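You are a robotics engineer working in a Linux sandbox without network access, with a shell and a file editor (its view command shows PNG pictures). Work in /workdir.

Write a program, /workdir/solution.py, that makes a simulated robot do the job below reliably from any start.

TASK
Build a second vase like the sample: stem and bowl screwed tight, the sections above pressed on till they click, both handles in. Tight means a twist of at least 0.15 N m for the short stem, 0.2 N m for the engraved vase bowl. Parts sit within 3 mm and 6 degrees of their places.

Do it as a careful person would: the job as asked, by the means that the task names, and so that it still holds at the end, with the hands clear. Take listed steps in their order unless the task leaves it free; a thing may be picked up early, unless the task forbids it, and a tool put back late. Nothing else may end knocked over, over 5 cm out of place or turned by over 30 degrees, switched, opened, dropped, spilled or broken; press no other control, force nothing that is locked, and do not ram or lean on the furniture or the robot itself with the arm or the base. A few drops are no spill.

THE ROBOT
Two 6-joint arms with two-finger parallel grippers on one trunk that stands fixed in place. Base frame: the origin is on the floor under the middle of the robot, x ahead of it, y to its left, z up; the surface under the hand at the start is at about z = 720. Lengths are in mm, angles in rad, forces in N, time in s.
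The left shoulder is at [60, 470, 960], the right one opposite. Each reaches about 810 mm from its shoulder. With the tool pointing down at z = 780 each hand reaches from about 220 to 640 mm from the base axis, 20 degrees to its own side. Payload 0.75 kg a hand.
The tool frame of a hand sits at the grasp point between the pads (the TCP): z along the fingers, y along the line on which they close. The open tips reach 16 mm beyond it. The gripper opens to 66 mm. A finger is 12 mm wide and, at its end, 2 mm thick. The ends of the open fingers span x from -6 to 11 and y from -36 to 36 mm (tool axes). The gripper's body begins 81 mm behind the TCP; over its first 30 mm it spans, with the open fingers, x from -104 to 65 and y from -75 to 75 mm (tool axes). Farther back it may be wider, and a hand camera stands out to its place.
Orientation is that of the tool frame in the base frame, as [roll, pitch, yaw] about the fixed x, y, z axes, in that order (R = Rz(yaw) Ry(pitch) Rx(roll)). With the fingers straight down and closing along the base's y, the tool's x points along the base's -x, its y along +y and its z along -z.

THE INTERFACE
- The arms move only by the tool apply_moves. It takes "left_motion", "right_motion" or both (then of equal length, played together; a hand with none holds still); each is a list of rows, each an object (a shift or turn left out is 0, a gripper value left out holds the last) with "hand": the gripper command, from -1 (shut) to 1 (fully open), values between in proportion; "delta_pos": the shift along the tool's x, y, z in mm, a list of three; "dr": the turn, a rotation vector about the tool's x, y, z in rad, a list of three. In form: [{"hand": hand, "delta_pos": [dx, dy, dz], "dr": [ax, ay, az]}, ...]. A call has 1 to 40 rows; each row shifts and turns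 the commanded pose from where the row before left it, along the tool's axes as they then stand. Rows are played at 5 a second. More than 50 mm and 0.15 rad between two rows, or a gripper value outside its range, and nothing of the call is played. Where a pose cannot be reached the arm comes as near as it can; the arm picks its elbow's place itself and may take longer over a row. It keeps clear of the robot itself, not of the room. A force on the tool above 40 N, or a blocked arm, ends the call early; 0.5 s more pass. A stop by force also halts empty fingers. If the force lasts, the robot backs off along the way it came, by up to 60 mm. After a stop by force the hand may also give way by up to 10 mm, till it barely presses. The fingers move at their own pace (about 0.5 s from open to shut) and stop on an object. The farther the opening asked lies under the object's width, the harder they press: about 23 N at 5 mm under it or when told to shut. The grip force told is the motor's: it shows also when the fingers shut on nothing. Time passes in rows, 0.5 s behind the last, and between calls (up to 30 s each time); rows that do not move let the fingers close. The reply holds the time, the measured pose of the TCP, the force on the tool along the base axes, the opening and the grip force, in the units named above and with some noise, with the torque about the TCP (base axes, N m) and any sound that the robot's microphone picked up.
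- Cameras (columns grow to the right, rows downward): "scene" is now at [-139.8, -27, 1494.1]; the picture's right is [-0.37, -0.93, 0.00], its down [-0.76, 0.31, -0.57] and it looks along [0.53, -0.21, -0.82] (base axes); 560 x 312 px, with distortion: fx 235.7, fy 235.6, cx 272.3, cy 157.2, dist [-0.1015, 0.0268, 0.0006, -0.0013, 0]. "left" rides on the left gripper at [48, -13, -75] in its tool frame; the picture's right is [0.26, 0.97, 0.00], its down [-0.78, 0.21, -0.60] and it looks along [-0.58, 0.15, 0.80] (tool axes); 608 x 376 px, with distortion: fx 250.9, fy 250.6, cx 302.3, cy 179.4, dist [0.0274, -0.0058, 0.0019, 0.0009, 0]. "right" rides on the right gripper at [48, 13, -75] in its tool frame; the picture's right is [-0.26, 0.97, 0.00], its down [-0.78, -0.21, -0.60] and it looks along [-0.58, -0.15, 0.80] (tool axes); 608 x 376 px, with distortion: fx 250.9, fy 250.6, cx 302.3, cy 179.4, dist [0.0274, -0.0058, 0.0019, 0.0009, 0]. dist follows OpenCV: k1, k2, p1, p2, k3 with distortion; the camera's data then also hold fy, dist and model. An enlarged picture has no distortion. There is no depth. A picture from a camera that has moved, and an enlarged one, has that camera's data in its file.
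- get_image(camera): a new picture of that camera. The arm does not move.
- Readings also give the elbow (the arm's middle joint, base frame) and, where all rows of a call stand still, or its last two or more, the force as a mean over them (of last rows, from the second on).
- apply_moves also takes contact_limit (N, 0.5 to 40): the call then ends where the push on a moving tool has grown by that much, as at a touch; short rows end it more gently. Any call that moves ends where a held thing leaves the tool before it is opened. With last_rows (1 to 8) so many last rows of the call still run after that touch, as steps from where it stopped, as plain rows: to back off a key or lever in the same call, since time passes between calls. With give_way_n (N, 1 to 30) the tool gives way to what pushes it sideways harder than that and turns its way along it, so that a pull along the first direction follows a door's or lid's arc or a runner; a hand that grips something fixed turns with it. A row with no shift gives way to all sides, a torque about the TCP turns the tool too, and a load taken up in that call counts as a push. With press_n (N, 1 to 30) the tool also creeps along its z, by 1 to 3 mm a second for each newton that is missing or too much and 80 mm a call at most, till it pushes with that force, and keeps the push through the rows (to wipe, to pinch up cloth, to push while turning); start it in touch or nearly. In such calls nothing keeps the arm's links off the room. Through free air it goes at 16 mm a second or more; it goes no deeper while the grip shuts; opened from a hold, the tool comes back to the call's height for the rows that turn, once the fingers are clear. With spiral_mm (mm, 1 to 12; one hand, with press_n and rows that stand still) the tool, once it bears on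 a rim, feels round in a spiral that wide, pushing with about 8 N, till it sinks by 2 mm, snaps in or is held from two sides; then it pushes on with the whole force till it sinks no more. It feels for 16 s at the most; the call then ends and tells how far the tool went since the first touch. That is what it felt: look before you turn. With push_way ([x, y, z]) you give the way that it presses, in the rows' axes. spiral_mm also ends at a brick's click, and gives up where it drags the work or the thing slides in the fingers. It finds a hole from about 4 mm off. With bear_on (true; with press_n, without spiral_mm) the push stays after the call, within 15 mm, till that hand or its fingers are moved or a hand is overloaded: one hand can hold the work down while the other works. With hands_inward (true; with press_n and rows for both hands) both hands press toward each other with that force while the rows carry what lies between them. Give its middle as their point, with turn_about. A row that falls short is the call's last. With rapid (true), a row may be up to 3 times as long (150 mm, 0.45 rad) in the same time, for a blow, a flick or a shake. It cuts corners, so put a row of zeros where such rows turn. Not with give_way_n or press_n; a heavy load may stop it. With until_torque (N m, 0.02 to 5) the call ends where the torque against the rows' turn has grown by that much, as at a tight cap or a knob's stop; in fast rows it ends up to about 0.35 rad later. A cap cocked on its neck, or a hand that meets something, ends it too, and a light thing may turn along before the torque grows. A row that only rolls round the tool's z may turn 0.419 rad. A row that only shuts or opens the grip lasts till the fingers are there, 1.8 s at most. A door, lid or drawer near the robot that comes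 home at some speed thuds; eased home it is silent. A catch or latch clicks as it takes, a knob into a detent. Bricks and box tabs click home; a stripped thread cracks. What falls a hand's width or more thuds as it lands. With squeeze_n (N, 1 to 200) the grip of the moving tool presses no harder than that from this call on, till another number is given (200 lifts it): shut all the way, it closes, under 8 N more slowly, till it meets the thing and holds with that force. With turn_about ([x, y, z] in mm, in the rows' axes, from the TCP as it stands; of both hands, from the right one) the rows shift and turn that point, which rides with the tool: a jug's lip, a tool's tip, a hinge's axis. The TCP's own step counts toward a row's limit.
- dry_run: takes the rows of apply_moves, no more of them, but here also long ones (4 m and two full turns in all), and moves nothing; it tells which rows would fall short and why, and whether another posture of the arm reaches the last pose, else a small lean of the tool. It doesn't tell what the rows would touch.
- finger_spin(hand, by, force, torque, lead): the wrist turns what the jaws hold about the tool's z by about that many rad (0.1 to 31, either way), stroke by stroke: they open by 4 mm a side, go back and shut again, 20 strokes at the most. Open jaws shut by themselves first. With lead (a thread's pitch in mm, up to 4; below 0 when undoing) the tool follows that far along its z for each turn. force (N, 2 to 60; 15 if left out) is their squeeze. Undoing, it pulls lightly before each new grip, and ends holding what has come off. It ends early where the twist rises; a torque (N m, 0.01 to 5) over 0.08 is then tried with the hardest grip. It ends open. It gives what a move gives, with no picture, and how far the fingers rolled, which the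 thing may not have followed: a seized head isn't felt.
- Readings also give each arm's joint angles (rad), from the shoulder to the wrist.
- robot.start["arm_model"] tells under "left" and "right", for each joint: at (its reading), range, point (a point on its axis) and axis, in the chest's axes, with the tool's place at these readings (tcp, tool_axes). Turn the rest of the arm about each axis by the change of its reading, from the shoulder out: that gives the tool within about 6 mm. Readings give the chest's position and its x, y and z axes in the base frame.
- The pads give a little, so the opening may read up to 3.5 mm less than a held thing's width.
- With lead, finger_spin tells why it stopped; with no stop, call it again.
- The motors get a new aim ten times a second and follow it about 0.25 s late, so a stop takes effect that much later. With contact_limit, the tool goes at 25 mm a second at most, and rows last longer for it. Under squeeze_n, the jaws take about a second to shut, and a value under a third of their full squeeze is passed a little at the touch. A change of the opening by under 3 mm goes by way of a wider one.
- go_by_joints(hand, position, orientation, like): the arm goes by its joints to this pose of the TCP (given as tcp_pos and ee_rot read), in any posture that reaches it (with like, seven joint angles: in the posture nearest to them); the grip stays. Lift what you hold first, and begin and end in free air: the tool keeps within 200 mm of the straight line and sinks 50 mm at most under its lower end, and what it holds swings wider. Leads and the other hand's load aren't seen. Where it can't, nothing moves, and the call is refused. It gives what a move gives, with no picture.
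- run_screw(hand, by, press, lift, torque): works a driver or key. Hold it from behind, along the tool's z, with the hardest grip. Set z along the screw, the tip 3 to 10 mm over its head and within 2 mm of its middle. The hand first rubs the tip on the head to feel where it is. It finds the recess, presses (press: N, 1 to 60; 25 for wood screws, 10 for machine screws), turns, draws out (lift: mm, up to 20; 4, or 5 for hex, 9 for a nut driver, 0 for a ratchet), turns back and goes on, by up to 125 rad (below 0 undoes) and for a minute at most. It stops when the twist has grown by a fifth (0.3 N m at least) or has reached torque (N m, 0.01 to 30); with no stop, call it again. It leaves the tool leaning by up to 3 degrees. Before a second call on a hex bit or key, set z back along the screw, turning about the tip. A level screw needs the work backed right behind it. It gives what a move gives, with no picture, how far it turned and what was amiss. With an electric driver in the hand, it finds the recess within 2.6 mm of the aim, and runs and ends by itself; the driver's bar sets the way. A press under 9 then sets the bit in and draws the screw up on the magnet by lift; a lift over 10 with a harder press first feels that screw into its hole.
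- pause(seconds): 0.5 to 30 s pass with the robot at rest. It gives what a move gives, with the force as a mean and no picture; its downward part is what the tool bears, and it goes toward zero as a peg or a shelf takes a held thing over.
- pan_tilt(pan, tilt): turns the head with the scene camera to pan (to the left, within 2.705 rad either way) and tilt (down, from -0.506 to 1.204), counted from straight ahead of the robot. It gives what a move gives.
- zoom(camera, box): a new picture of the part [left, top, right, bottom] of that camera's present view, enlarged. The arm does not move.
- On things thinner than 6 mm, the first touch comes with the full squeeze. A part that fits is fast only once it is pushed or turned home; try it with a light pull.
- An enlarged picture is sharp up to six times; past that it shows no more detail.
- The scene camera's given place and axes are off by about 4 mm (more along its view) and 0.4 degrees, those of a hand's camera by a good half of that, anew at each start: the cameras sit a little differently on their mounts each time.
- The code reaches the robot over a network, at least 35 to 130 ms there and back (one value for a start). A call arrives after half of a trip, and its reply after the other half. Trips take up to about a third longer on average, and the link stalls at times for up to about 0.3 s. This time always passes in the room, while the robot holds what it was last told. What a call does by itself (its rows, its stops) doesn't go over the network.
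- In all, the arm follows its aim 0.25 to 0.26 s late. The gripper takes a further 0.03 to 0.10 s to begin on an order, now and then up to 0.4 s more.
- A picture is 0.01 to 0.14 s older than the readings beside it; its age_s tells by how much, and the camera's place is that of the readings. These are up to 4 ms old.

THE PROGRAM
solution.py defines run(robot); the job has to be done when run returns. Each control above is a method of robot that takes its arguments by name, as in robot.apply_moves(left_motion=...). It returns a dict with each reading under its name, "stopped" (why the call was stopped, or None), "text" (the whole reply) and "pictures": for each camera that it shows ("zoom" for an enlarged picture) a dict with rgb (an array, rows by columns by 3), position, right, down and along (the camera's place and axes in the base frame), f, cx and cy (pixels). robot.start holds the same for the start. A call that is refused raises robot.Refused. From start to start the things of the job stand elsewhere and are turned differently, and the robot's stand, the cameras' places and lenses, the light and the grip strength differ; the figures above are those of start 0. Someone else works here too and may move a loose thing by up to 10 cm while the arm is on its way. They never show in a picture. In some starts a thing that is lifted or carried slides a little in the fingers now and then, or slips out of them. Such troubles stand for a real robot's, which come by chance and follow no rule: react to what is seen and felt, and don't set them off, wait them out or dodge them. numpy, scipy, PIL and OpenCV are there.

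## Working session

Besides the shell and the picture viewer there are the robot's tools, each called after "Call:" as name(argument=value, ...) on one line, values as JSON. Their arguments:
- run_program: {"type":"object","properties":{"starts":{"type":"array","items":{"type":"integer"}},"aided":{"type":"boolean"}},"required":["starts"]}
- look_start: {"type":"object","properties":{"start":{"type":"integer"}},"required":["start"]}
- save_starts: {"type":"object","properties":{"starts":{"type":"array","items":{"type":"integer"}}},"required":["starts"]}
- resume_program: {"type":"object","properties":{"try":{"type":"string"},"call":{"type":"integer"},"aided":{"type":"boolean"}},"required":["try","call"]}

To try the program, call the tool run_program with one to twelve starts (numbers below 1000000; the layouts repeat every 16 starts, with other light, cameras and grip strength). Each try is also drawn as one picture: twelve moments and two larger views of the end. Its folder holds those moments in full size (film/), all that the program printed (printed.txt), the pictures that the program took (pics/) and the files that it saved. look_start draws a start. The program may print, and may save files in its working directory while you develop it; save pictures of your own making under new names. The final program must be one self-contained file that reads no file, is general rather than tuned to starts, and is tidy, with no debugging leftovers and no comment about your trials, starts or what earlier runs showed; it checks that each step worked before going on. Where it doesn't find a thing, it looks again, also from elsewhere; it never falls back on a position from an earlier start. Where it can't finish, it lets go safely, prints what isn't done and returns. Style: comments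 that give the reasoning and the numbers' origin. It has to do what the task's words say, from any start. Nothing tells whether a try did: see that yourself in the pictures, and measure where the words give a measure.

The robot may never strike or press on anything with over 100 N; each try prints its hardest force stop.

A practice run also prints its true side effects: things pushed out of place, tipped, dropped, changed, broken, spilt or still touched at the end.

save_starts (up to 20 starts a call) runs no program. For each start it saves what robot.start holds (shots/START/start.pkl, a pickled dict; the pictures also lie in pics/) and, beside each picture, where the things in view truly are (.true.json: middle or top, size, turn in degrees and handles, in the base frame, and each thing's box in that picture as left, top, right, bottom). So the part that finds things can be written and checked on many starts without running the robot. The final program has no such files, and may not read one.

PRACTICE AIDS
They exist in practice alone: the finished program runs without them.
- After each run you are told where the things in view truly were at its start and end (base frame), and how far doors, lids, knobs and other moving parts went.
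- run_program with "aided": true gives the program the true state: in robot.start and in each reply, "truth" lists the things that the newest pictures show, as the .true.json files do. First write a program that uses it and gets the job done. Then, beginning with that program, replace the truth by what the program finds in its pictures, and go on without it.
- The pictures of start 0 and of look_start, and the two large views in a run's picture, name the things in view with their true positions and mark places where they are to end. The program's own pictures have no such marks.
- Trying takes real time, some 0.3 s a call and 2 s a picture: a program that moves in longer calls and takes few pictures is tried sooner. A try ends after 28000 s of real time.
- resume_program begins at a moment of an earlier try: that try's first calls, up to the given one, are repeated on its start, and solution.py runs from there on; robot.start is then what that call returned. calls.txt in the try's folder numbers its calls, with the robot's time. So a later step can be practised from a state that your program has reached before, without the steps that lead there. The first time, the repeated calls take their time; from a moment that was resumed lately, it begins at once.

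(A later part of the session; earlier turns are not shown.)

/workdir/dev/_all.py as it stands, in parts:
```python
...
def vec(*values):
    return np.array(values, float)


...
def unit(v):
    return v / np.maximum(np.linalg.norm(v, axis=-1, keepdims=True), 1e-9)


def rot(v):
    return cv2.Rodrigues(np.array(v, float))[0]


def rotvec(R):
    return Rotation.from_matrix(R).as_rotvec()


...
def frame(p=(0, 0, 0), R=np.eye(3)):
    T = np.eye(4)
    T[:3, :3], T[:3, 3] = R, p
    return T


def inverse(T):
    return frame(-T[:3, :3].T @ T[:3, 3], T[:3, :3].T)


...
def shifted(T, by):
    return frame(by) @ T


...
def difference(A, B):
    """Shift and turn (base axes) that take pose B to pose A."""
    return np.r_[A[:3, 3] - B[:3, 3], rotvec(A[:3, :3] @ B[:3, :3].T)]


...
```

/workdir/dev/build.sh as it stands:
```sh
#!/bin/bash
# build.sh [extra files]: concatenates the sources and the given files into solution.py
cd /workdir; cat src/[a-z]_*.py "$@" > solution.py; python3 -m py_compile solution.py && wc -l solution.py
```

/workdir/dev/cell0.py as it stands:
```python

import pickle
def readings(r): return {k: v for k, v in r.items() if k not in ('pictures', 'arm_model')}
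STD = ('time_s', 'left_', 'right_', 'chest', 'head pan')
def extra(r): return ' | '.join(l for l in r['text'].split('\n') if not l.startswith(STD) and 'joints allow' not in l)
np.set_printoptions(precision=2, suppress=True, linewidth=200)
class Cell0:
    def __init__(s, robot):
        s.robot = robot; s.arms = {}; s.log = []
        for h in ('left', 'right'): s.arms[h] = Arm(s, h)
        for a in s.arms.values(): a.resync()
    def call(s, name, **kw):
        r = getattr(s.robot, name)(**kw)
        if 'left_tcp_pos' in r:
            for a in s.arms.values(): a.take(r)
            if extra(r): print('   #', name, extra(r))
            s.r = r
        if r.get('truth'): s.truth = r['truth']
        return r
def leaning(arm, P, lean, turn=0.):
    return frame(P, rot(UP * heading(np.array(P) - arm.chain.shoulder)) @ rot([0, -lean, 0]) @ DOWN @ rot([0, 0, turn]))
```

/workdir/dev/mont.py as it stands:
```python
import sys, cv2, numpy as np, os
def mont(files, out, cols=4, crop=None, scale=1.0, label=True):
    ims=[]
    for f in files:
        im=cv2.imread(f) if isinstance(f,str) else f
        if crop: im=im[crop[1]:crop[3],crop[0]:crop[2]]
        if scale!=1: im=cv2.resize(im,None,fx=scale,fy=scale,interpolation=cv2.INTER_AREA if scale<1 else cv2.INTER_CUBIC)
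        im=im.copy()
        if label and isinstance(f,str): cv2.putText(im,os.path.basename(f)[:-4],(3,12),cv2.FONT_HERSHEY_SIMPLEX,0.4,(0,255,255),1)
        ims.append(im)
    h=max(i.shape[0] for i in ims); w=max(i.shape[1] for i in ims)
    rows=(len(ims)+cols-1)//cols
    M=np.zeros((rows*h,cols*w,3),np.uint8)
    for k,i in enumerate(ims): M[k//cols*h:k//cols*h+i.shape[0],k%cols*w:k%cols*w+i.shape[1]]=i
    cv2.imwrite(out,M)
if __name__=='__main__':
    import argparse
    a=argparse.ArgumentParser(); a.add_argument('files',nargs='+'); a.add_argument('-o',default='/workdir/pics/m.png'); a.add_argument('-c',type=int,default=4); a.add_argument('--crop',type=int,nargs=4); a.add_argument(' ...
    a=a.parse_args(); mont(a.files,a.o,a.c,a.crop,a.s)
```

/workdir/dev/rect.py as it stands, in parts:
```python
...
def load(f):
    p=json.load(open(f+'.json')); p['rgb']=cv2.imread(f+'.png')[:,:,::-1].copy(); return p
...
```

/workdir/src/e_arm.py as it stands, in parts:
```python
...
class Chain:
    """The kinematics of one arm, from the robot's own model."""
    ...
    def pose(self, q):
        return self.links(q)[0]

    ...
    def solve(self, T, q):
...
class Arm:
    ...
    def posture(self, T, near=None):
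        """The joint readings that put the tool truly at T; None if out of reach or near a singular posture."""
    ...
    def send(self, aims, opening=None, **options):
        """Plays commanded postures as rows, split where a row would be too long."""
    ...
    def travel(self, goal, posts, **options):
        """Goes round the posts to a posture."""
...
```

```bash
cd /workdir; cat > dev/t7.py <<'E'
from lib import *
import itertools
m,log=pickle.load(open('/workdir/runs/010_start6/log.pkl','rb'))
for tag,g in itertools.groupby(log,lambda r:r['tag']):
    g=list(g); E=np.array([(r['q']-r['aim'])*1000 for r in g])
    print(tag, 'dt %.2f'%((g[-1]['r']['time_s']-g[0]['r']['time_s'])/max(len(g)-1,1)))
    for j in range(6): print('   ',j,' '.join('%5.1f'%x for x in E[:,j]))
E
python3 dev/t7.py
```

```text
init dt 0.00
    0  -8.2
    1   6.1
    2   5.0
    3  -0.8
    4  -5.3
    5 -12.0
zero dt 0.76
    0  -8.2  -8.1  -7.9  -8.0  -7.9  -7.7
    1   6.0   6.2   6.5   6.6   6.9   6.5
    2   5.7   6.0   6.2   6.5   6.7   7.9
    3  -0.8  -0.7  -0.7  -0.7  -0.7  -0.6
    4  -5.5  -5.4  -5.4  -5.2  -5.3  -5.6
    5 -12.0 -12.0 -12.0 -12.0 -12.0 -12.0
tiny dt 0.76
    0  -7.0  -7.0  -6.9  -6.7  -6.7  -6.6  -6.5  -6.2  -6.2  -6.2  -6.1  -5.9
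    1   6.6   7.6   7.7   7.8   7.8   7.5   7.6   7.4   7.5   7.7   7.8   7.9
    2   8.0   7.9   8.0   8.1   8.3   9.4   9.5   9.7   9.9   9.9  10.0  10.1
    3  -1.0  -1.0  -1.1  -1.0  -1.0  -0.9  -0.9  -0.8  -0.8  -0.8  -0.7  -0.7
    4  -5.5  -5.6  -5.6  -5.6  -5.5  -5.9  -5.9  -5.7  -5.7  -5.7  -5.7  -5.6
    5 -11.9 -11.9 -10.0 -10.0 -10.0 -10.0 -10.0 -10.0 -10.0 -10.0 -10.0 -10.1
up1 dt 0.77
    0  -7.2  -6.5  -5.3  -6.2  -4.8  -5.6  -5.8  -4.5  -3.8  -2.9  -3.3  -4.1  -3.8  -4.4  -5.2  -5.4
    1   6.9   7.8   6.8   6.1   8.4   7.5   7.2   6.7   5.1   9.6   8.7   7.7   8.5   7.6   6.8  11.4
    2   8.9   7.9   7.5   6.2   5.5   4.7   4.3   3.3   2.6   1.5   0.7   0.1   0.2   0.9   2.1   1.1
    3   0.0  -0.9  -1.8  -1.8  -1.3  -2.2  -2.6  -2.4  -3.3  -4.0  -5.0  -3.9  -4.1  -4.9  -3.8  -3.0
    4   0.3  -0.7  -5.2  -0.6  -0.1  -1.0  -0.9  -2.1  -2.7   3.5   2.6   3.2   0.6  -0.7  -3.7   4.5
    5  -4.1  -3.9  -3.0  -2.1  -1.1  -2.1  -3.0  -3.0  -2.2  -1.0  -0.1  -1.1  -2.1  -3.0  -4.1  -4.0
up1rest dt 1.37
    0  -1.1  -2.1  -2.9  -3.4  -3.3  -4.0  -4.5  -4.6  -5.0  -5.7  -5.3  -6.1  -5.7  -5.5  -6.5  -7.2
    1  10.1  11.6  10.9  10.0   9.4   9.8  10.6  10.0  10.3   9.3  12.8  12.4  11.4  10.6   9.9   9.3
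    2   1.1  -0.0  -0.8  -1.1  -2.1  -2.4  -3.1  -3.2  -4.3  -3.6  -2.8  -3.9  -5.1  -5.9  -6.2  -4.3
    3  -4.4  -5.2  -6.0  -4.9  -5.9  -5.9  -4.7  -4.3  -2.9  -3.8  -4.0  -4.9  -6.1  -7.1  -5.8  -6.8
    4   3.0   4.0   3.2   5.6   3.5   2.5   2.3   1.8   1.1  -0.2   5.4   4.6   7.4   4.5   3.2  -0.4
    5   0.8  -0.0  -1.0  -2.0  -3.1  -4.1  -5.2  -6.1  -0.2  -1.1   0.9  -0.1  -1.0  -2.0  -2.9  -3.9
up4 dt 1.36
    0  -6.2  -6.2  -6.6  -5.7  -7.1  -5.0  -5.6  -6.9  -5.1  -5.4  -5.5  -6.2
    1  10.5   9.6  13.0  10.9  11.5  10.8  12.5  13.5  13.0  10.5  11.7  11.1
    2  -6.4  -7.6 -11.5 -11.7 -12.6 -11.8 -14.1 -17.1 -18.0 -20.2 -19.0 -18.0
    3  -4.2  -5.8  -3.1  -5.1  -4.4  -6.3  -2.2  -5.9  -3.2  -7.0  -3.8  -7.8
    4   3.9   5.7   9.5   9.5   8.8   6.1  11.4  11.1  18.7  14.4  17.9  13.7
    5  -4.0  -3.0  -4.1  -2.0  -5.0  -3.1  -2.2  -3.1  -2.0  -2.0  -2.9  -3.0
up4fast dt 0.79
    0  -7.3  -8.3  -6.1  -8.6  -6.9  -7.5  -6.6  -6.7  -8.4  -6.6 -11.0  -7.7
    1   9.7  12.3  13.1   9.2  10.4  12.3   9.1   8.7  12.9  11.0   9.1   7.6
    2 -17.2 -21.4 -21.1 -15.3 -19.3 -21.1 -15.9 -15.1 -18.9 -21.9 -18.3 -18.3
    3  -3.3  -1.8  -4.3  -1.1  -5.4  -5.7  -1.2  -5.0  -4.4  -7.5  -4.6  -7.3
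    4  13.3  16.3  15.5  11.5  13.2  16.5  13.7  11.8  19.4  17.1  15.5  15.0
    5  -6.9  -6.0  -3.0  -5.1  -2.1  -5.9  -5.1  -7.0  -8.0  -8.0  -7.0  -2.2
down2 dt 0.77
    0  -5.6  -3.8  -1.6   0.9   2.5   3.8   3.6   1.8   3.5   2.2   4.3   4.3   3.3   5.2   5.7   6.3   7.6   6.3   5.6   3.8   3.8   3.7   5.3   4.4
    1  10.1  11.6  14.4  16.7  18.9  20.6  22.1  24.8  26.3  27.5  29.7  31.5  33.4  35.4  35.0  36.2  34.8  36.7  33.0  34.0  32.1  34.0  34.6  30.7
    2 -16.4 -13.0 -11.3 -10.4  -8.7  -6.8  -6.3  -5.8  -4.3  -2.5  -1.5  -6.9  -5.4  -9.4  -7.8  -6.8  -5.4  -6.9  -5.3  -4.2  -2.7  -7.5  -6.2  -5.6
    3  -5.2  -3.1  -1.0  -0.8  -2.1   0.1   0.2   2.2  -1.0   0.7  -1.2  -0.3  -2.3  -2.2  -4.7  -2.7  -2.9  -2.0  -1.3  -0.0  -2.0  -1.0  -1.1  -1.1
    4  18.5  20.4  22.3  17.8  19.4  14.5  18.5  18.4  18.4  17.1  14.7  19.5  18.3  24.0  16.8  21.0  15.7  21.4  12.6  19.8  16.4  18.5  20.3  15.7
    5  -0.2   1.9   3.9   5.9   3.9   4.9   5.0   3.0   5.0  -0.2   1.9   3.9   0.9   3.0   3.0   4.9   5.9   5.9   4.0   4.9   4.8   4.9   6.9   5.9
down4 dt 1.40
    0   4.5   5.1   6.0   6.3   5.6   6.4   6.2   3.8   3.5   5.4   6.5   6.0
    1  34.5  35.2  34.3  32.9  35.4  35.2  34.7  34.0  33.9  34.0  32.5  28.7
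    2  -2.2  -5.0  -4.4  -3.8  -2.8  -1.1  -0.0   1.2   0.8  -2.5   1.7   4.2
    3   0.0  -0.2  -0.8  -1.0  -0.0   0.4   0.9   3.4   0.1   2.9  -1.9  -2.3
    4  19.2  20.5  24.2  21.3  18.6  15.5  14.4  14.1  13.0  19.3  12.3   6.5
    5   7.9   3.0   6.9   6.0   4.9   4.9   3.9  -0.9   3.0   6.0   6.0   6.9
downlim dt 0.77
    0   5.9   7.3   6.9   5.0   4.6   5.5   2.0   3.7
    1  32.8  33.3  35.3  30.3  32.6  32.7  36.4  35.3
    2   5.9   9.7   4.6   7.3   8.2   7.4   2.4   2.8
    3   1.2   0.8  -0.1   1.8   3.1   3.5   5.2   3.7
    4  10.2   7.9  14.6   9.0   8.5  12.6  16.3  10.3
    5   5.0   8.9  11.8  -0.0   0.0   3.0   1.0   4.0
centre dt 0.00
    0  -1.0
    1  21.4
    2  -5.7
    3  -0.8
    4  10.3
    5  -1.2
tiny dt 0.76
    0  -1.1  -1.1  -1.1  -1.1  -1.1  -1.1  -1.1  -1.2  -1.2  -1.2  -1.2  -1.2
    1  21.4  21.4  21.4  21.4  21.4  21.4  21.4  21.4  21.4  21.4  21.2  21.2
    2  -5.7  -5.7  -5.7  -5.7  -5.7  -5.7  -5.7  -5.5  -5.6  -5.5  -5.6  -5.6
    3  -0.7  -0.7  -0.7  -0.7  -0.7  -0.7  -0.7  -0.8  -0.8  -0.8  -0.8  -0.8
    4  10.3  10.3  10.3  10.3  10.3  10.4  10.4  10.5  10.4  10.5  10.5  10.5
    5  -1.0  -1.0  -1.0  -1.0  -1.0  -1.0  -1.0  -1.0  -1.0  -1.0  -1.0  -1.0
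tiny5 dt 1.57
    0  -1.2  -1.2  -1.2  -1.3  -1.3  -1.3  -1.3  -1.3  -1.3  -1.3  -1.3  -1.3
    1  21.2  21.2  21.2  21.2  21.4  21.4  21.2  21.2  21.2  21.2  21.2  21.2
    2  -5.6  -5.6  -5.6  -5.5  -6.0  -6.0  -6.0  -6.0  -6.0  -6.0  -6.0  -6.0
    3  -0.8  -0.8  -0.8  -0.8  -0.8  -0.8  -0.8  -0.8  -0.8  -0.8  -0.8  -0.8
    4  10.5  10.5  10.5  10.6  12.1  12.0  12.1  12.1  12.1  12.1  12.1  12.1
    5  -1.0  -1.0  -1.0  -1.0  -1.0  -1.0  -1.0  -1.0  -1.0  -1.0  -1.0  -1.0
roll dt 0.97
    0  -1.2  -1.0  -0.9  -1.6  -1.5  -1.5  -1.2  -1.3  -1.3  -1.4  -1.0  -1.2
    1  20.6  21.3  21.3  20.8  20.3  20.5  20.2  20.3  20.5  20.4  20.5  20.3
    2  -5.9  -6.0  -6.0  -5.9  -4.8  -4.7  -4.3  -4.6  -4.7  -4.2  -4.1  -4.1
    3  -0.8   0.2   0.3   2.0   2.0   2.0  -4.7  -4.7  -4.7  -2.8   0.1   0.2
    4  17.4  14.1  14.2   7.3   7.0  13.9  10.4   5.0   7.0  10.4  14.4  15.5
    5  -7.0   4.0 -12.0   2.0 -12.1   1.9  -7.0   7.1  -2.0   9.0  -9.0   6.0
```

```bash
cd /workdir; cat > dev/x2.py <<'E'

def run(robot):
    c = Cell0(robot); a = c.arms['left']; b = c.arms['right']
    posts = [(455, -315, 60, 1010)]
    b.travel(b.posture(leaning(b, [280, -500, 1080], 0.1)), posts)
    a.travel(a.posture(leaning(a, [360, 100, 900], 0.1)), posts)
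    log = []
    def note(tag, r): log.append(dict(tag=tag, aim=a.aim.copy(), q=a.q.copy(), r=readings(r)))
    def step(tag, d, n=1, rest=0, **kw):
        d = np.array(d, float) * 0.001
        note(tag, a.send([a.aim + d * k / n for k in range(1, n + 1)] + [a.aim + d] * rest, **kw))
    def joints(tag, d):
        a.aim = a.aim + np.array(d, float) * 0.001
        T = a.chain.pose(a.aim)
        note(tag, c.call('go_by_joints', hand=a.hand, position=T[:3, 3].tolist(), orientation=Rotation.from_matrix(T[:3, :3]).as_euler('xyz').tolist(), like=np.insert(a.aim, 2, 0).tolist()))
    def shift(tag, d, n):
        T = a.chain.pose(a.aim); row = {'delta_pos': (T[:3, :3].T @ np.array(d, float) / n).tolist()}
        a.aim = a.chain.solve(shifted(T, d), a.aim)
        note(tag, c.call('apply_moves', left_motion=[row] * n))
    one = np.ones(6)
    joints('init', one * 40)
    for i in range(16): joints('j up1', one)
    for i in range(10): joints('j up4', one * 4)
    for i in range(24): joints('j down2', one * -2)
    for i in range(10): joints('j down4', one * -4)
    for i in range(10): step('down2 n40', one * -2, 40)
    for i in range(10): step('down2 n10', one * -2, 10)
    for i in range(10): step('down2 n1', one * -2, 1)
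    joints('re', one * -2)
    d = vec(0.9, 0.0, -0.4)
    shift('init', d * 30, 3)
    for n in (40, 10, 1):
        for i in range(10): shift('shift1 n%d' % n, d, n)
    for i in range(10): shift('shift3 n1', d * 3, 1)
    joints('re', one * 0)
    pickle.dump((robot.start['arm_model'], log), open('log.pkl', 'wb'))
E
dev/build.sh dev/cell0.py dev/x2.py; sed -i 's#runs/010_start6#runs/%s'"'"'%sys.argv[1]+'"'"'#' dev/t7.py; cat dev/t7.py | head -3
```

```text
857 solution.py
from lib import *
import itertools
m,log=pickle.load(open('/workdir/runs/%s'%sys.argv[1]+'/log.pkl','rb'))
```

Call:
run_program(starts=[6], aided=true)

```text
start 6: the program ran to its end; ended at 306 s after 138 calls; force stops 0; side effects: none; picture: runs/011_start6/film.png
truly, at the start (base frame, mm): vase foot middle [422.0, -29.0, 741.0], turned -85.0 degrees; black foot bead middle [399.0, -195.0, 725.0], turned -94.0 degrees; scroll handle middle [322.0, -221.0, 773.0], turned -76.0 degrees; scroll handle middle [267.0, -235.0, 773.0], turned -76.0 degrees; short stem middle [283.0, 6.0, 740.0], turned -4.0 degrees; engraved vase bowl middle [420.0, -127.0, 748.0], turned 86.0 degrees; copper band middle [312.0, -127.0, 731.0], turned 6.0 degrees; lugged shoulder middle [381.0, 164.0, 745.0], turned 25.0 degrees; copper collar middle [319.0, -50.0, 730.0], turned 99.0 degrees; black neck middle [389.0, 39.0, 741.0], turned -113.0 degrees; round knop middle [224.0, -67.0, 734.0], turned -141.0 degrees; fluted mouth middle [276.0, 149.0, 743.0], turned 166.0 degrees; sample vase middle [455.0, -315.0, 864.0], turned -90.0 degrees; handle block middle [293.0, -221.0, 732.0], turned 14.0 degrees; sample sign middle [375.0, -335.0, 733.0], turned -90.0 degrees; spanner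 middle [570.0, 100.0, 725.0], turned -85.0 degrees
truly, at the end (base frame, mm): vase foot middle [422.0, -29.0, 741.0], turned -85.0 degrees; black foot bead middle [399.0, -195.0, 725.0], turned -94.0 degrees; scroll handle middle [322.0, -221.0, 773.0], turned -76.0 degrees; scroll handle middle [267.0, -235.0, 773.0], turned -76.0 degrees; short stem middle [283.0, 6.0, 740.0], turned -4.0 degrees; engraved vase bowl middle [420.0, -127.0, 748.0], turned 86.0 degrees; copper band middle [312.0, -127.0, 731.0], turned 6.0 degrees; lugged shoulder middle [381.0, 164.0, 745.0], turned 25.0 degrees; copper collar middle [319.0, -50.0, 730.0], turned 99.0 degrees; black neck middle [389.0, 39.0, 741.0], turned -113.0 degrees; round knop middle [224.0, -67.0, 734.0], turned -141.0 degrees; fluted mouth middle [276.0, 149.0, 743.0], turned 166.0 degrees; spanner middle [570.0, 100.0, 725.0], turned -85.0 degrees; ring punch middle [714.0, 60.0, 790.0], turned -90.0 degrees; dot punch middle [714.0, 180.0, 789.0], turned -90.0 degrees; punch block middle [710.0, 120.0, 746.0], turned -90.0 degrees
```

```bash
cd /workdir; python3 dev/t7.py 011_start6
```

```text
init dt 0.00
    0  -3.2
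    1   4.1
    2   4.5
    3  -3.3
    4  -7.8
    5  -7.1
j up1 dt 0.76
    0  -3.9  -5.0  -5.7  -5.7  -5.7  -6.2  -6.2  -5.2  -3.8  -5.0  -5.7  -5.3  -4.2  -4.2  -5.1  -5.3
    1   6.6   7.8   8.1   7.8   7.2   5.8   5.5   8.6   9.3   8.4   8.8   8.3   7.5   8.1   7.0   6.1
    2   4.8   3.7   3.0   4.1   3.3   5.2   5.1   6.0   4.3   3.2   2.4   2.9   2.3   1.7   2.0   3.0
    3  -4.0  -3.2  -2.2  -3.2  -3.8  -4.2  -4.9  -3.8  -4.7  -4.2  -5.1  -4.3  -5.3  -4.8  -3.9  -5.0
    4  -1.8  -1.0  -1.4  -2.7  -3.7  -5.2  -5.7  -0.9  -0.3   3.7   1.0  -0.5  -1.2  -2.2  -3.8  -5.9
    5  -8.0  -7.0  -8.1  -9.2  -1.1  -2.1  -2.1  -1.0   0.1  -1.0  -2.0  -1.1  -2.1  -3.0  -4.1  -4.1
j up4 dt 0.77
    0  -5.3  -7.2  -6.0  -6.7  -4.4  -6.9  -5.2  -3.7  -7.3  -8.3
    1   8.9  11.5   8.1   7.7   5.0   7.6   9.2   7.3   6.1   5.9
    2   1.8   0.7  -1.1  -0.2   4.9   0.8   0.8  -1.6   1.2   1.0
    3  -3.9  -1.8  -4.8  -1.6  -4.0  -1.3  -1.1  -4.1  -2.0  -0.0
    4   2.1   5.2   1.1  -0.8  -4.9  -1.8   2.5  -1.6  -5.2  -3.8
    5  -6.1  -9.9 -10.0  -5.9  -3.0  -5.1  -4.1  -4.0  -6.1  -7.1
j down2 dt 0.76
    0  -2.9  -1.3   0.6   3.0   4.1   5.9   7.7   7.3   4.8   4.5   6.1   5.7   5.0   6.9   7.6   4.4   6.0   4.8   6.9   5.5   5.7   5.2   6.7   3.0
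    1  12.7  15.3  17.3  18.9  21.1  23.1  24.8  25.7  28.2  29.4  31.7  32.9  33.9  29.9  32.4  33.7  31.4  33.4  31.5  33.0  31.2  32.9  34.2  32.8
    2   2.8   4.7   6.6   9.1   9.1  10.9  12.6  14.9  15.7  15.4  12.5  14.1  14.8  16.6  15.1  15.3  15.4  12.4  14.4  10.4  11.4  13.3  11.9  14.0
    3   0.8   2.5   4.7  -0.2   2.3   0.4  -0.8   0.9   3.2   5.0  -2.1  -0.1   1.8  -1.2   1.0   2.8  -0.2   2.1   0.2   2.2   1.1   2.8  -2.0   3.0
    4   5.6   3.3   2.2  -1.2   6.7   2.6   4.6  -0.6   0.6   2.1   4.7  -2.3   1.2  -2.5   3.6   2.0   0.0   5.8  -0.2   6.2  -3.6   1.5   5.5   3.2
    5  -1.1   0.8   3.0   4.9   5.0   7.1   9.0   8.9   6.0   5.9   5.0   3.0   2.9   4.0   5.9   0.9   2.9   3.0   4.9   5.0   4.9   5.8   7.8   0.8
j down4 dt 0.76
    0   6.3   5.6   4.2   8.1   6.1   6.1   6.6   3.2   6.9   5.9
    1  33.4  33.7  32.7  32.9  34.0  34.4  34.4  31.2  32.1  32.4
    2  12.7  15.5  15.8  15.9  13.4  14.6  14.4  15.8  15.0  17.5
    3   4.0   4.0   5.0  -2.1   0.2   2.9  -0.0   3.9   0.7   2.9
    4   4.3  -0.3   3.1   2.6   6.6   5.2   5.7   1.4  -1.4  -1.2
    5   5.0   5.0   4.0   8.0   8.9   9.0   2.9  -2.0   1.9   1.0
down2 n40 dt 8.58
    0   4.8   6.5   8.5  10.5  12.2  13.6  15.6  18.0  19.8  21.8
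    1  31.4  25.1  24.5  22.9  21.5  19.9  17.9  17.3  14.8  11.1
    2  14.1  20.0  28.5  35.5  44.9  53.4  61.2  69.5  79.2  90.0
    3   5.1   3.0   4.0   6.0   7.9  10.0  11.8  12.1  14.1  16.1
    4   0.6  -9.9 -18.9 -24.7 -31.6 -43.8 -48.6 -53.8 -65.6 -73.8
    5   0.9   2.9   4.9   6.9   8.9  10.8  12.8  14.9  16.9  19.0
down2 n10 dt 2.56
    0  23.7  25.7  26.2  27.6  26.7  27.7  26.7  28.2  29.0  28.3
    1  10.9  11.4  13.1   8.6  10.2  12.0  12.7  11.9   9.7  11.2
    2  96.2  99.1 101.0 105.0 106.5 107.1 109.2 111.3 112.8 114.9
    3  18.1  22.1  25.2  24.0  25.7  23.1  25.2  24.9  24.1  25.8
    4 -75.9 -82.4 -76.4 -86.6 -77.9 -84.4 -79.5 -87.6 -90.8 -87.6
    5  20.9  20.9  19.9  21.9  20.0  16.9  17.0  18.9  19.9  19.8
down2 n1 dt 0.78
    0  30.3  30.2  30.9  30.6  30.1  28.4  30.2  31.0  31.0  30.4
    1  12.1  12.1  11.2  12.1   8.3  10.0  10.6   8.6   6.5   8.6
    2 117.1 118.4 121.1 122.4 123.4 123.4 124.0 124.5 126.0 125.6
    3  22.0  24.3  24.8  26.8  24.7  26.9  18.8  20.9  22.9  23.3
    4 -86.4 -84.8 -84.7 -80.8 -85.6 -82.5 -80.7 -81.3 -83.2 -81.5
    5  21.9  21.9  24.0  23.0  24.9  22.9  24.9  23.8  20.0  20.9
re dt 0.00
    0   3.7
    1  10.1
    2  22.2
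    3   2.0
    4  -2.6
    5   1.8
init dt 0.00
    0   6.1
    1   4.1
    2  24.7
    3  -3.3
    4  -2.4
    5   1.2
shift1 n40 dt 8.58
    0   5.5   6.0   6.7   7.0   8.0   8.8  10.1  11.3  12.1  13.3
    1   4.1   3.4   2.3   0.2  -1.2  -3.1  -5.2  -7.5  -9.2 -11.5
    2  21.8  20.7  21.5  24.4  26.5  28.7  31.3  34.1  36.5  39.2
    3  -1.7  -2.2  -2.9  -3.0  -3.6  -3.3  -3.7  -4.3  -4.3  -4.8
    4  -1.1  -1.2  -1.0  -1.1  -1.3  -1.3  -1.7  -1.7  -1.8  -2.1
    5   0.8   2.2   3.8   3.4   4.9   6.4   7.9   9.4  10.9  11.5
shift1 n10 dt 2.57
    0  14.5  15.7  16.7  16.3  16.0  15.4  14.8  13.6  12.9  11.3
    1 -14.1 -16.4 -18.7 -16.3 -18.5 -20.4 -21.1 -19.2 -21.0 -20.1
    2  42.2  44.5  47.3  48.6  51.3  53.3  55.1  58.1  60.6  62.2
    3  -5.2  -5.7  -6.2  -6.5  -7.1  -5.7  -6.0  -6.2  -4.9  -5.4
    4  -4.0  -4.6  -8.0  -7.9 -10.2 -11.6 -11.5 -13.8 -18.9 -18.8
    5  13.0  14.5  14.0  13.5  13.0  13.4  12.9  10.5  10.7   6.4
shift1 n1 dt 0.77
    0  10.6  11.1  11.5  12.0   9.9  11.2  11.3  12.4  11.6  11.1
    1 -18.8 -21.2 -18.8 -21.3 -21.4 -21.4 -21.2 -22.2 -21.2 -20.1
    2  64.8  67.7  65.8  68.5  70.9  72.8  72.1  73.6  73.2  71.0
    3  -4.1  -4.4  -4.4  -5.1  -4.4  -4.9  -5.3  -5.8  -6.1  -4.6
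    4 -19.2 -19.6 -19.9 -20.3 -20.9 -22.8 -23.2 -23.4 -24.0 -23.0
    5   6.8   6.4   5.9   7.3   5.7   7.1   6.6   8.1   7.5   6.9
shift3 n1 dt 0.77
    0   9.9   9.3  10.5  10.5   9.8  11.2  11.8   9.0  10.1  11.0
    1 -21.7 -23.1 -20.3 -21.5 -21.1 -22.0 -22.5 -24.7 -24.6 -25.0
    2  73.2  75.6  72.6  75.9  75.4  77.2  77.0  81.6  81.8  82.1
    3  -3.8  -5.2  -4.3  -4.7  -4.1  -5.0  -4.5  -3.6  -3.9  -5.0
    4 -23.9 -25.1 -25.0 -26.2 -26.3 -27.5 -26.0 -27.5 -29.7 -28.8
    5   6.3   7.3   7.6   6.8   5.9   6.1   7.2   5.2   6.2   8.1
re dt 0.00
    0   5.6
    1   8.3
    2  20.5
    3  -2.8
    4  -0.5
    5   1.1
```

```bash
cd /workdir; cat > dev/t8.py <<'E'
from lib import *
m,log=pickle.load(open('/workdir/runs/011_start6/log.pkl','rb'))
st=dict(log[0]['r'],arm_model=m); C=Chain(st,'left')
g=[r for r in log if r['tag'].startswith('j ')]
for r in g[:26]:
    T=C.pose(r['aim']); e=Rotation.from_matrix(T[:3,:3]).as_euler('xyz')
    d=difference(C.pose(r['q']),T)
    print(np.round(T[:3,3],2), np.round(e*1000,1), np.round(r['r']['left_ee_rot'],3)*1000,'|',d[:3].round(1),(d[3:]*1000).round(1), r['r']['left_wrist_force'])
E
python3 dev/t8.py
```

```text
[326.86 102.37 880.68] [-3101.5     4.2  2269.7] [-3105.    -5.  2265.] | [ 0.9  2.9 -4.3] [ 9.7  2.7 -5.7] [-0.1, 0.6, 0.7]
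[325.99 102.47 879.96] [-3100.8     1.1  2270.1] [-3105.    -8.  2267.] | [ 1.3  3.  -4.6] [10.   3.9 -3.4] [-0.6, 0.9, 0.9]
[325.11 102.58 879.24] [-3100.     -1.9  2270.5] [-3103.   -11.  2267.] | [ 1.6  2.9 -4.5] [ 8.7  4.2 -3.2] [0.7, 0.9, 0.9]
[324.23 102.68 878.53] [-3099.3    -5.   2270.8] [-3103.   -12.  2265.] | [ 1.7  3.  -4.7] [ 8.7  3.  -4.7] [0.9, -1.0, 1.6]
[323.36 102.8  877.81] [-3098.5    -8.1  2271.2] [-3103.   -14.  2274.] | [ 2.1  2.7 -4.2] [7.5 1.3 3.2] [-0.5, 0.9, -0.2]
[322.48 102.91 877.1 ] [-3097.8   -11.2  2271.6] [-3101.   -18.  2274.] | [ 2.2  3.  -4. ] [6.9 0.3 2.5] [0.3, -0.4, 1.0]
[321.6  103.02 876.39] [-3097.1   -14.3  2272. ] [-3102.   -19.  2274.] | [ 2.4  3.  -3.9] [ 6.5 -0.7  2.2] [0.0, -0.9, 1.4]
[320.72 103.14 875.68] [-3096.3   -17.4  2272.3] [-3100.   -31.  2276.] | [ 0.9  3.9 -5.5] [13.1  5.5  2.6] [0.2, 0.7, 0.4]
[319.84 103.26 874.98] [-3095.6   -20.5  2272.7] [-3102.   -33.  2276.] | [ 0.8  3.3 -5.3] [13.2  4.5  1.8] [0.3, 1.0, 0.4]
[318.96 103.38 874.28] [-3094.9   -23.6  2273.1] [-3100.   -39.  2276.] | [ 0.9  3.8 -4.6] [14.4  6.2  2. ] [0.0, 1.0, 0.7]
[318.08 103.51 873.58] [-3094.2   -26.7  2273.5] [-3100.   -39.  2276.] | [ 1.8  3.5 -4.6] [12.4  3.7  1.5] [0.4, 0.0, 0.4]
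[317.21 103.63 872.88] [-3093.5   -29.8  2273.8] [-3098.   -40.  2276.] | [ 1.6  3.1 -4.5] [10.8  3.2  2.3] [-0.5, 0.8, 0.4]
[316.33 103.76 872.18] [-3092.9   -32.9  2274.2] [-3098.   -42.  2274.] | [ 1.6  2.7 -4. ] [ 9.6  1.3 -0.1] [1.2, -0.2, 1.1]
[315.45 103.89 871.49] [-3092.2   -36.   2274.6] [-3096.   -44.  2274.] | [ 1.7  2.3 -4.1] [ 8.5  1.  -0.9] [-0.3, -0.2, 1.1]
[314.57 104.02 870.8 ] [-3091.5   -39.1  2274.9] [-3095.   -44.  2274.] | [ 2.1  2.2 -3.7] [ 6.1  0.3 -0.5] [1.1, 0.3, 0.4]
[313.68 104.16 870.11] [-3090.9   -42.2  2275.3] [-3095.   -44.  2274.] | [ 2.4  2.2 -3.6] [ 5.1 -1.8 -0.7] [1.7, -1.1, 1.3]
[310.16 104.72 867.38] [-3088.3   -54.7  2276.8] [-3091.   -66.  2274.] | [ 1.4  3.3 -4.4] [11.9  4.9 -2.6] [1.1, 0.4, 0.6]
[306.63 105.32 864.68] [-3085.9   -67.1  2278.2] [-3088.   -84.  2276.] | [ 1.4  3.9 -5.2] [14.   9.3 -3.8] [-1.1, 1.3, 0.0]
[303.11 105.95 862.02] [-3083.6   -79.6  2279.6] [-3088.   -86.  2274.] | [ 2.5  2.5 -3.3] [ 8.   1.6 -6.3] [0.3, -0.5, 1.1]
[299.57 106.61 859.39] [-3081.4   -92.1  2281.1] [-3083.   -98.  2283.] | [ 2.3  2.3 -3.3] [5.7 3.  0.2] [0.8, -0.8, 2.8]
[296.04 107.31 856.8 ] [-3079.3  -104.7  2282.5] [-3084.  -108.  2283.] | [ 1.5  2.5 -3.5] [ 5.8 -0.  -0.2] [0.4, 1.1, 1.0]
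[292.51 108.04 854.25] [-3077.4  -117.2  2283.9] [-3079.  -122.  2285.] | [ 2.3  2.4 -3.5] [5.5 3.1 1.4] [0.1, -0.5, 0.7]
[288.98 108.8  851.74] [-3075.5  -129.8  2285.3] [-3079.  -142.  2285.] | [ 1.   2.8 -4.1] [10.2  6.7  0.4] [0.0, 0.2, 0.8]
[285.45 109.6  849.26] [-3073.8  -142.4  2286.7] [-3077.  -147.  2285.] | [ 2.   1.2 -2.8] [ 4.9 -0.3 -2.2] [-0.2, -0.6, 0.8]
[281.91 110.43 846.81] [-3072.2  -155.   2288.2] [-3073.  -157.  2288.] | [ 2.9  1.9 -3. ] [1.9 0.  0.7] [0.5, 0.2, 0.9]
[278.39 111.29 844.41] [-3070.7  -167.6  2289.6] [-3070.  -170.  2290.] | [ 2.8  2.1 -2.8] [1.6 2.2 1.6] [0.4, -1.1, 1.4]
```

```bash
cd /workdir; cat > dev/t8.py <<'E'
from lib import *
m,log=pickle.load(open('/workdir/runs/011_start6/log.pkl','rb'))
st=dict(log[0]['r'],arm_model=m); C=Chain(st,'left')
g=[r for r in log if r['tag'].startswith('j ')]
def q_(x,s): return np.round(np.array(x)/s)*s
H={'none':lambda R:R}
for s in (0.002,0.005,0.01,0.02,math.radians(0.5),math.radians(1)):
    for seq in ('xyz','XYZ','zyx','ZXY','zxy'):
        H['euler %s %.4f'%(seq,s)]=lambda R,s=s,seq=seq:Rotation.from_euler(seq,q_(Rotation.from_matrix(R).as_euler(seq),s)).as_matrix()
    H['rotvec %.4f'%s]=lambda R,s=s:rot(q_(rotvec(R),s))
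    H['quat %.4f'%s]=lambda R,s=s:Rotation.from_quat(q_(Rotation.from_matrix(R).as_quat(),s)).as_matrix()
    H['mat %.4f'%s]=lambda R,s=s:Rotation.from_matrix(q_(R,s)).as_matrix()
    for i,j in ((0,1),(0,2),(1,2),(2,1),(2,0),(1,0)):
        def f(R,s=s,i=i,j=j):
            M=q_(R,s); a=unit(M[:,i]); b=unit(M[:,j]-a*(a@M[:,j])); O=np.zeros((3,3)); O[:,i]=a;O[:,j]=b;k=3-i-j;O[:,k]=np.cross(a,b)
            if np.linalg.det(O)<0:O[:,k]*=-1
            return O
        H['6d %d%d %.4f'%(i,j,s)]=f
res=[]
for n,f in H.items():
    E=[]
    for r in g:
        T=C.pose(r['aim']); T[:3,:3]=f(T[:3,:3]); E.append((r['q']-C.solve(T,r['aim']))*1000)
    E=np.array(E); sd=np.sqrt((E[:26].var(0)+E[38:].var(0))/2); res.append((sd[3:].sum(),n,sd))
for x in sorted(res,key=lambda x:x[0])[:8]: print(x[1],x[2])
E
python3 dev/t8.py
```

```text
6d 02 0.0020 [1.15 1.27 1.97 1.61 2.91 2.71]
euler ZXY 0.0020 [1.17 1.28 1.88 1.67 2.78 2.86]
none [1.2  1.29 1.83 1.7  2.89 2.83]
6d 20 0.0020 [1.15 1.35 1.93 1.61 3.1  2.71]
euler zyx 0.0020 [1.18 1.27 1.9  1.64 2.91 2.87]
euler XYZ 0.0020 [1.18 1.27 1.9  1.64 2.91 2.87]
mat 0.0020 [1.15 1.29 1.92 1.59 2.96 2.9 ]
6d 01 0.0020 [1.17 1.28 1.99 1.67 2.92 2.97]
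```

```bash
cd /workdir; cat > dev/t8.py <<'E'
from lib import *
import itertools
m,log=pickle.load(open('/workdir/runs/011_start6/log.pkl','rb'))
st=dict(log[0]['r'],arm_model=m); C=Chain(st,'left')
for dp,dr in ((1,3),(1,4)):
  print('round',dp,dr)
  out=[]
  for prev,r in zip(log,log[1:]):
    tag=r['tag']
    if tag.startswith('j ') or tag=='re': cmd=C.pose(r['aim']); continue
    n=int(tag.split('n')[-1]) if tag!='init' else 3
    T=C.pose(prev['aim'])
    if tag.startswith('down'):
        for k in range(1,n+1):
            N=C.pose(prev['aim']+(r['aim']-prev['aim'])*k/n); D=inverse(T)@N; T=N
            cmd=cmd@frame(D[:3,3].round(dp),rot(rotvec(D[:3,:3]).round(dr)))
    else:
        D=inverse(T)@C.pose(r['aim'])
        for k in range(n): cmd=cmd@frame((D[:3,3]/n).round(dp))
    out.append((tag,(r['q']-C.solve(cmd,r['q']))*1000))
  for tag,g in itertools.groupby(out,lambda r:r[0]):
    E=np.array([e for _,e in g]); print(' ',tag,E[0].round(1),E[-1].round(1),E.std(0).round(1))
E
python3 dev/t8.py
```

```text
round 1 3
  down2 n40 [ 2.8 29.4 12.1  3.1 -1.4 -1.1] [  1.8  -8.9  70.   -3.9 -93.8  -1. ] [ 0.4 11.2 18.5  1.9 28.7  0.1]
  down2 n10 [  3.9  -6.5  70.   -4.2 -88.3   1.3] [ 11.   16.5  32.1 -19.4 -30.3   4.9] [ 2.2  7.4 12.4  6.2 19.   1.7]
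  down2 n1 [ 13.3  17.7  33.9 -23.6 -29.1   7.3] [ 13.7  17.2  38.4 -15.1 -22.2   1.1] [0.7 1.2 1.6 2.8 2.4 2.4]
  init [ 6.3  3.8 24.8 -3.3 -2.2  1.4] [ 6.3  3.8 24.8 -3.3 -2.2  1.4] [0. 0. 0. 0. 0. 0.]
  shift1 n40 [ 4.4  6.3 19.3 -1.3 -0.8 -0.6] [-0.1 13.5 12.5 -0.3 -0.7 -3.7] [1.4 2.2 2.  0.5 0.1 1. ]
  shift1 n10 [ 2.  11.2 13.1 -1.  -0.6 -1.3] [ 6.5  8.8 11.6 -3.4  2.7  0.3] [1.7 1.4 0.6 0.8 1.5 1.6]
  shift1 n1 [ 6.  10.1 14.1 -2.1  2.4  0.8] [ 7.2  9.1 18.7 -3.  -0.   1.8] [0.8 1.  2.6 0.7 1.4 0.9]
  shift3 n1 [ 5.9  7.8 20.3 -2.2 -0.5  1.2] [ 7.4  6.4 22.5 -3.5 -0.7  3.6] [0.8 1.1 1.6 0.5 0.7 0.9]
round 1 4
  down2 n40 [ 2.8 34.2  3.8  3.1 10.1 -1.1] [-13.5  21.2  16.6  37.8 -18.9 -37.1] [ 5.4  3.7  5.8 12.4 10.  12. ]
  down2 n10 [-12.2  21.4  20.6  40.1 -19.2 -36. ] [-14.2  25.3  18.3  50.2 -13.6 -45.1] [1.1 1.7 1.2 2.8 4.  3.5]
  down2 n1 [-12.2  26.6  20.2  46.9 -12.7 -43.4] [-11.9  26.7  25.7  52.7  -9.3 -47.4] [0.7 1.1 1.9 2.4 1.7 2. ]
  init [ 6.3  3.8 24.8 -3.3 -2.2  1.4] [ 6.3  3.8 24.8 -3.3 -2.2  1.4] [0. 0. 0. 0. 0. 0.]
  shift1 n40 [ 4.4  6.3 19.3 -1.3 -0.8 -0.6] [-0.1 13.5 12.5 -0.3 -0.7 -3.7] [1.4 2.2 2.  0.5 0.1 1. ]
  shift1 n10 [ 2.  11.2 13.1 -1.  -0.6 -1.3] [ 6.5  8.8 11.6 -3.4  2.7  0.3] [1.7 1.4 0.6 0.8 1.5 1.6]
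  shift1 n1 [ 6.  10.1 14.1 -2.1  2.4  0.8] [ 7.2  9.1 18.7 -3.  -0.   1.8] [0.8 1.  2.6 0.7 1.4 0.9]
  shift3 n1 [ 5.9  7.8 20.3 -2.2 -0.5  1.2] [ 7.4  6.4 22.5 -3.5 -0.7  3.6] [0.8 1.1 1.6 0.5 0.7 0.9]
```

```bash
cd /workdir; cat > dev/t8.py <<'E'
from lib import *
import itertools
def test(run,fp,fr,verbose=False):
  m,log=pickle.load(open(f'/workdir/runs/{run}/log.pkl','rb'))
  st=dict(log[0]['r'],arm_model=m); C=Chain(st,'left')
  out=[]
  for prev,r in zip(log,log[1:]):
    tag=r['tag']
    if tag.startswith('j ') or tag=='re': cmd=C.pose(r['aim']); continue
    n=int(tag.split('n')[-1]) if tag!='init' else 3
    T=C.pose(prev['aim'])
    if tag.startswith('down'):
        for k in range(1,n+1):
            N=C.pose(prev['aim']+(r['aim']-prev['aim'])*k/n); D=inverse(T)@N; T=N
            cmd=cmd@frame(fp(D[:3,3],cmd[:3,:3]),rot(fr(rotvec(D[:3,:3]),cmd[:3,:3])))
    else:
        D=inverse(T)@C.pose(r['aim'])
        for k in range(n): cmd=cmd@frame(fp(D[:3,3]/n,cmd[:3,:3]))
    out.append((tag,(r['q']-C.solve(cmd,r['q']))*1000))
  for tag,g in itertools.groupby(out,lambda r:r[0]):
    E=np.array([e for _,e in g])
    if tag!='init' and (verbose or tag.startswith('down')): print('   ',tag,E[0].round(1),E[-1].round(1))
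P={'tool':lambda v,R:v.round(1),'base':lambda v,R:R.T@(R@v).round(1)}
Q={'deg2':lambda v,R:np.radians(np.degrees(v).round(2)),'deg2base':lambda v,R:R.T@np.radians(np.degrees(R@v).round(2)),'rad4base':lambda v,R:R.T@(R@v).round(4),'none':lambda v,R:v}
for a in P:
  for b in Q:
    print(a,b); test('011_start6',P[a],Q[b],b=='deg2')
E
python3 dev/t8.py
```

```text
tool deg2
    down2 n40 [ 2.8 33.6  4.9  3.1  8.7 -1.1] [ 1.5 31.3 -1.4 -3.9  7.2 -1. ]
    down2 n10 [ 3.  31.1  3.2 -2.1  5.9  1.3] [ 3.  30.9  7.7  2.7  2.2  2.6]
    down2 n1 [ 5.1 32.3  9.5 -1.   3.3  4.4] [ 6.6 31.7 15.3  2.7  7.   0.8]
    shift1 n40 [ 4.4  6.3 19.3 -1.3 -0.8 -0.6] [-0.1 13.5 12.5 -0.3 -0.7 -3.7]
    shift1 n10 [ 2.  11.2 13.1 -1.  -0.6 -1.3] [ 6.5  8.8 11.6 -3.4  2.7  0.3]
    shift1 n1 [ 6.  10.1 14.1 -2.1  2.4  0.8] [ 7.2  9.1 18.7 -3.  -0.   1.8]
    shift3 n1 [ 5.9  7.8 20.3 -2.2 -0.5  1.2] [ 7.4  6.4 22.5 -3.5 -0.7  3.6]
tool deg2base
    down2 n40 [ 0.4 32.   7.6  9.4  4.9 -5.8] [-22.5  16.   25.3  62.5 -31.8 -51.5]
    down2 n10 [-21.3  16.3  29.2  64.8 -32.1 -51.3] [-23.2  20.2  27.2  74.3 -26.8 -68.3]
    down2 n1 [-21.3  21.6  29.   71.2 -25.9 -66.8] [-21.7  21.8  34.9  77.8 -23.1 -70.7]
tool rad4base
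    down2 n40 [ 2.5 32.7  6.3  3.7  6.7 -1.5] [ -1.   23.7  12.3   3.1 -12.5  -5.9]
    down2 n10 [  0.1  24.   16.1   6.  -12.5  -4.8] [ -3.5  28.1  12.9  20.8  -5.  -14.7]
    down2 n1 [ -1.4  29.4  14.8  17.3  -4.  -12.9] [ -0.3  29.1  20.4  21.5  -0.1 -15.8]
tool none
    down2 n40 [ 1.9 33.   5.9  5.4  7.3 -2.1] [ -7.8  25.6   8.8  22.1  -7.5 -13.9]
    down2 n10 [ -6.6  25.8  12.8  24.6  -7.8 -13. ] [ -9.6  29.   11.5  37.6  -3.3 -25.8]
    down2 n1 [ -7.6  30.4  13.3  34.1  -2.3 -24.1] [ -7.   30.4  18.8  38.8   1.4 -27.4]
base deg2
    down2 n40 [ 2.8 33.6  4.9  3.1  8.7 -1.1] [ 1.5 31.3 -1.4 -3.9  7.2 -1. ]
    down2 n10 [ 4.2 30.8  6.8 -2.4  2.7  2.6] [ 15.5  25.5  45.6  -0.8 -30.1  16.8]
    down2 n1 [ 17.7  26.7  47.2  -4.6 -28.7  18.9] [ 18.9  24.8  53.6  -2.1 -24.1  16. ]
    shift1 n40 [ 4.2  6.6 19.2 -1.3 -1.  -0.8] [-0.3 13.7 12.4 -0.2 -0.9 -3.9]
    shift1 n10 [ 1.1 11.2 16.5 -0.8 -4.1 -2.1] [ -0.4   6.5  46.3  -1.7 -29.9  -6.4]
    shift1 n1 [ -1.    7.8  48.8  -0.3 -30.2  -6. ] [ -0.3   6.9  53.7  -1.  -33.1  -5.6]
    shift3 n1 [ -1.4   5.5  55.6  -0.2 -33.7  -6.2] [  0.5   3.8  60.   -1.5 -35.7  -3.6]
base deg2base
    down2 n40 [ 0.4 32.   7.6  9.4  4.9 -5.8] [-22.5  16.   25.3  62.5 -31.8 -51.5]
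    down2 n10 [-19.9  16.   32.6  64.4 -35.1 -49.6] [ -9.2  15.1  63.2  69.5 -56.6 -50.2]
    down2 n1 [ -7.4  16.3  65.1  66.2 -55.6 -48.5] [ -8.1  15.4  70.5  71.7 -51.  -51.8]
base rad4base
    down2 n40 [ 2.5 32.7  6.3  3.7  6.7 -1.5] [ -1.   23.7  12.3   3.1 -12.5  -5.9]
    down2 n10 [  1.4  23.7  19.6   5.7 -15.8  -3.5] [  9.3  22.9  50.2  17.  -36.8   0.5]
    down2 n1 [ 11.5  24.1  51.9  13.3 -35.5   2.5] [ 12.1  23.   57.5  16.4 -30.7   0.1]
base none
    down2 n40 [ 1.9 33.   5.9  5.4  7.3 -2.1] [ -7.8  25.6   8.8  22.1  -7.5 -13.9]
    down2 n10 [ -5.3  25.6  16.2  24.3 -11.  -11.5] [  3.7  23.8  48.3  33.2 -34.3  -9.5]
    down2 n1 [  5.6  25.1  50.2  29.7 -33.3  -7.7] [  5.6  24.6  55.   33.3 -28.2 -10.7]
```

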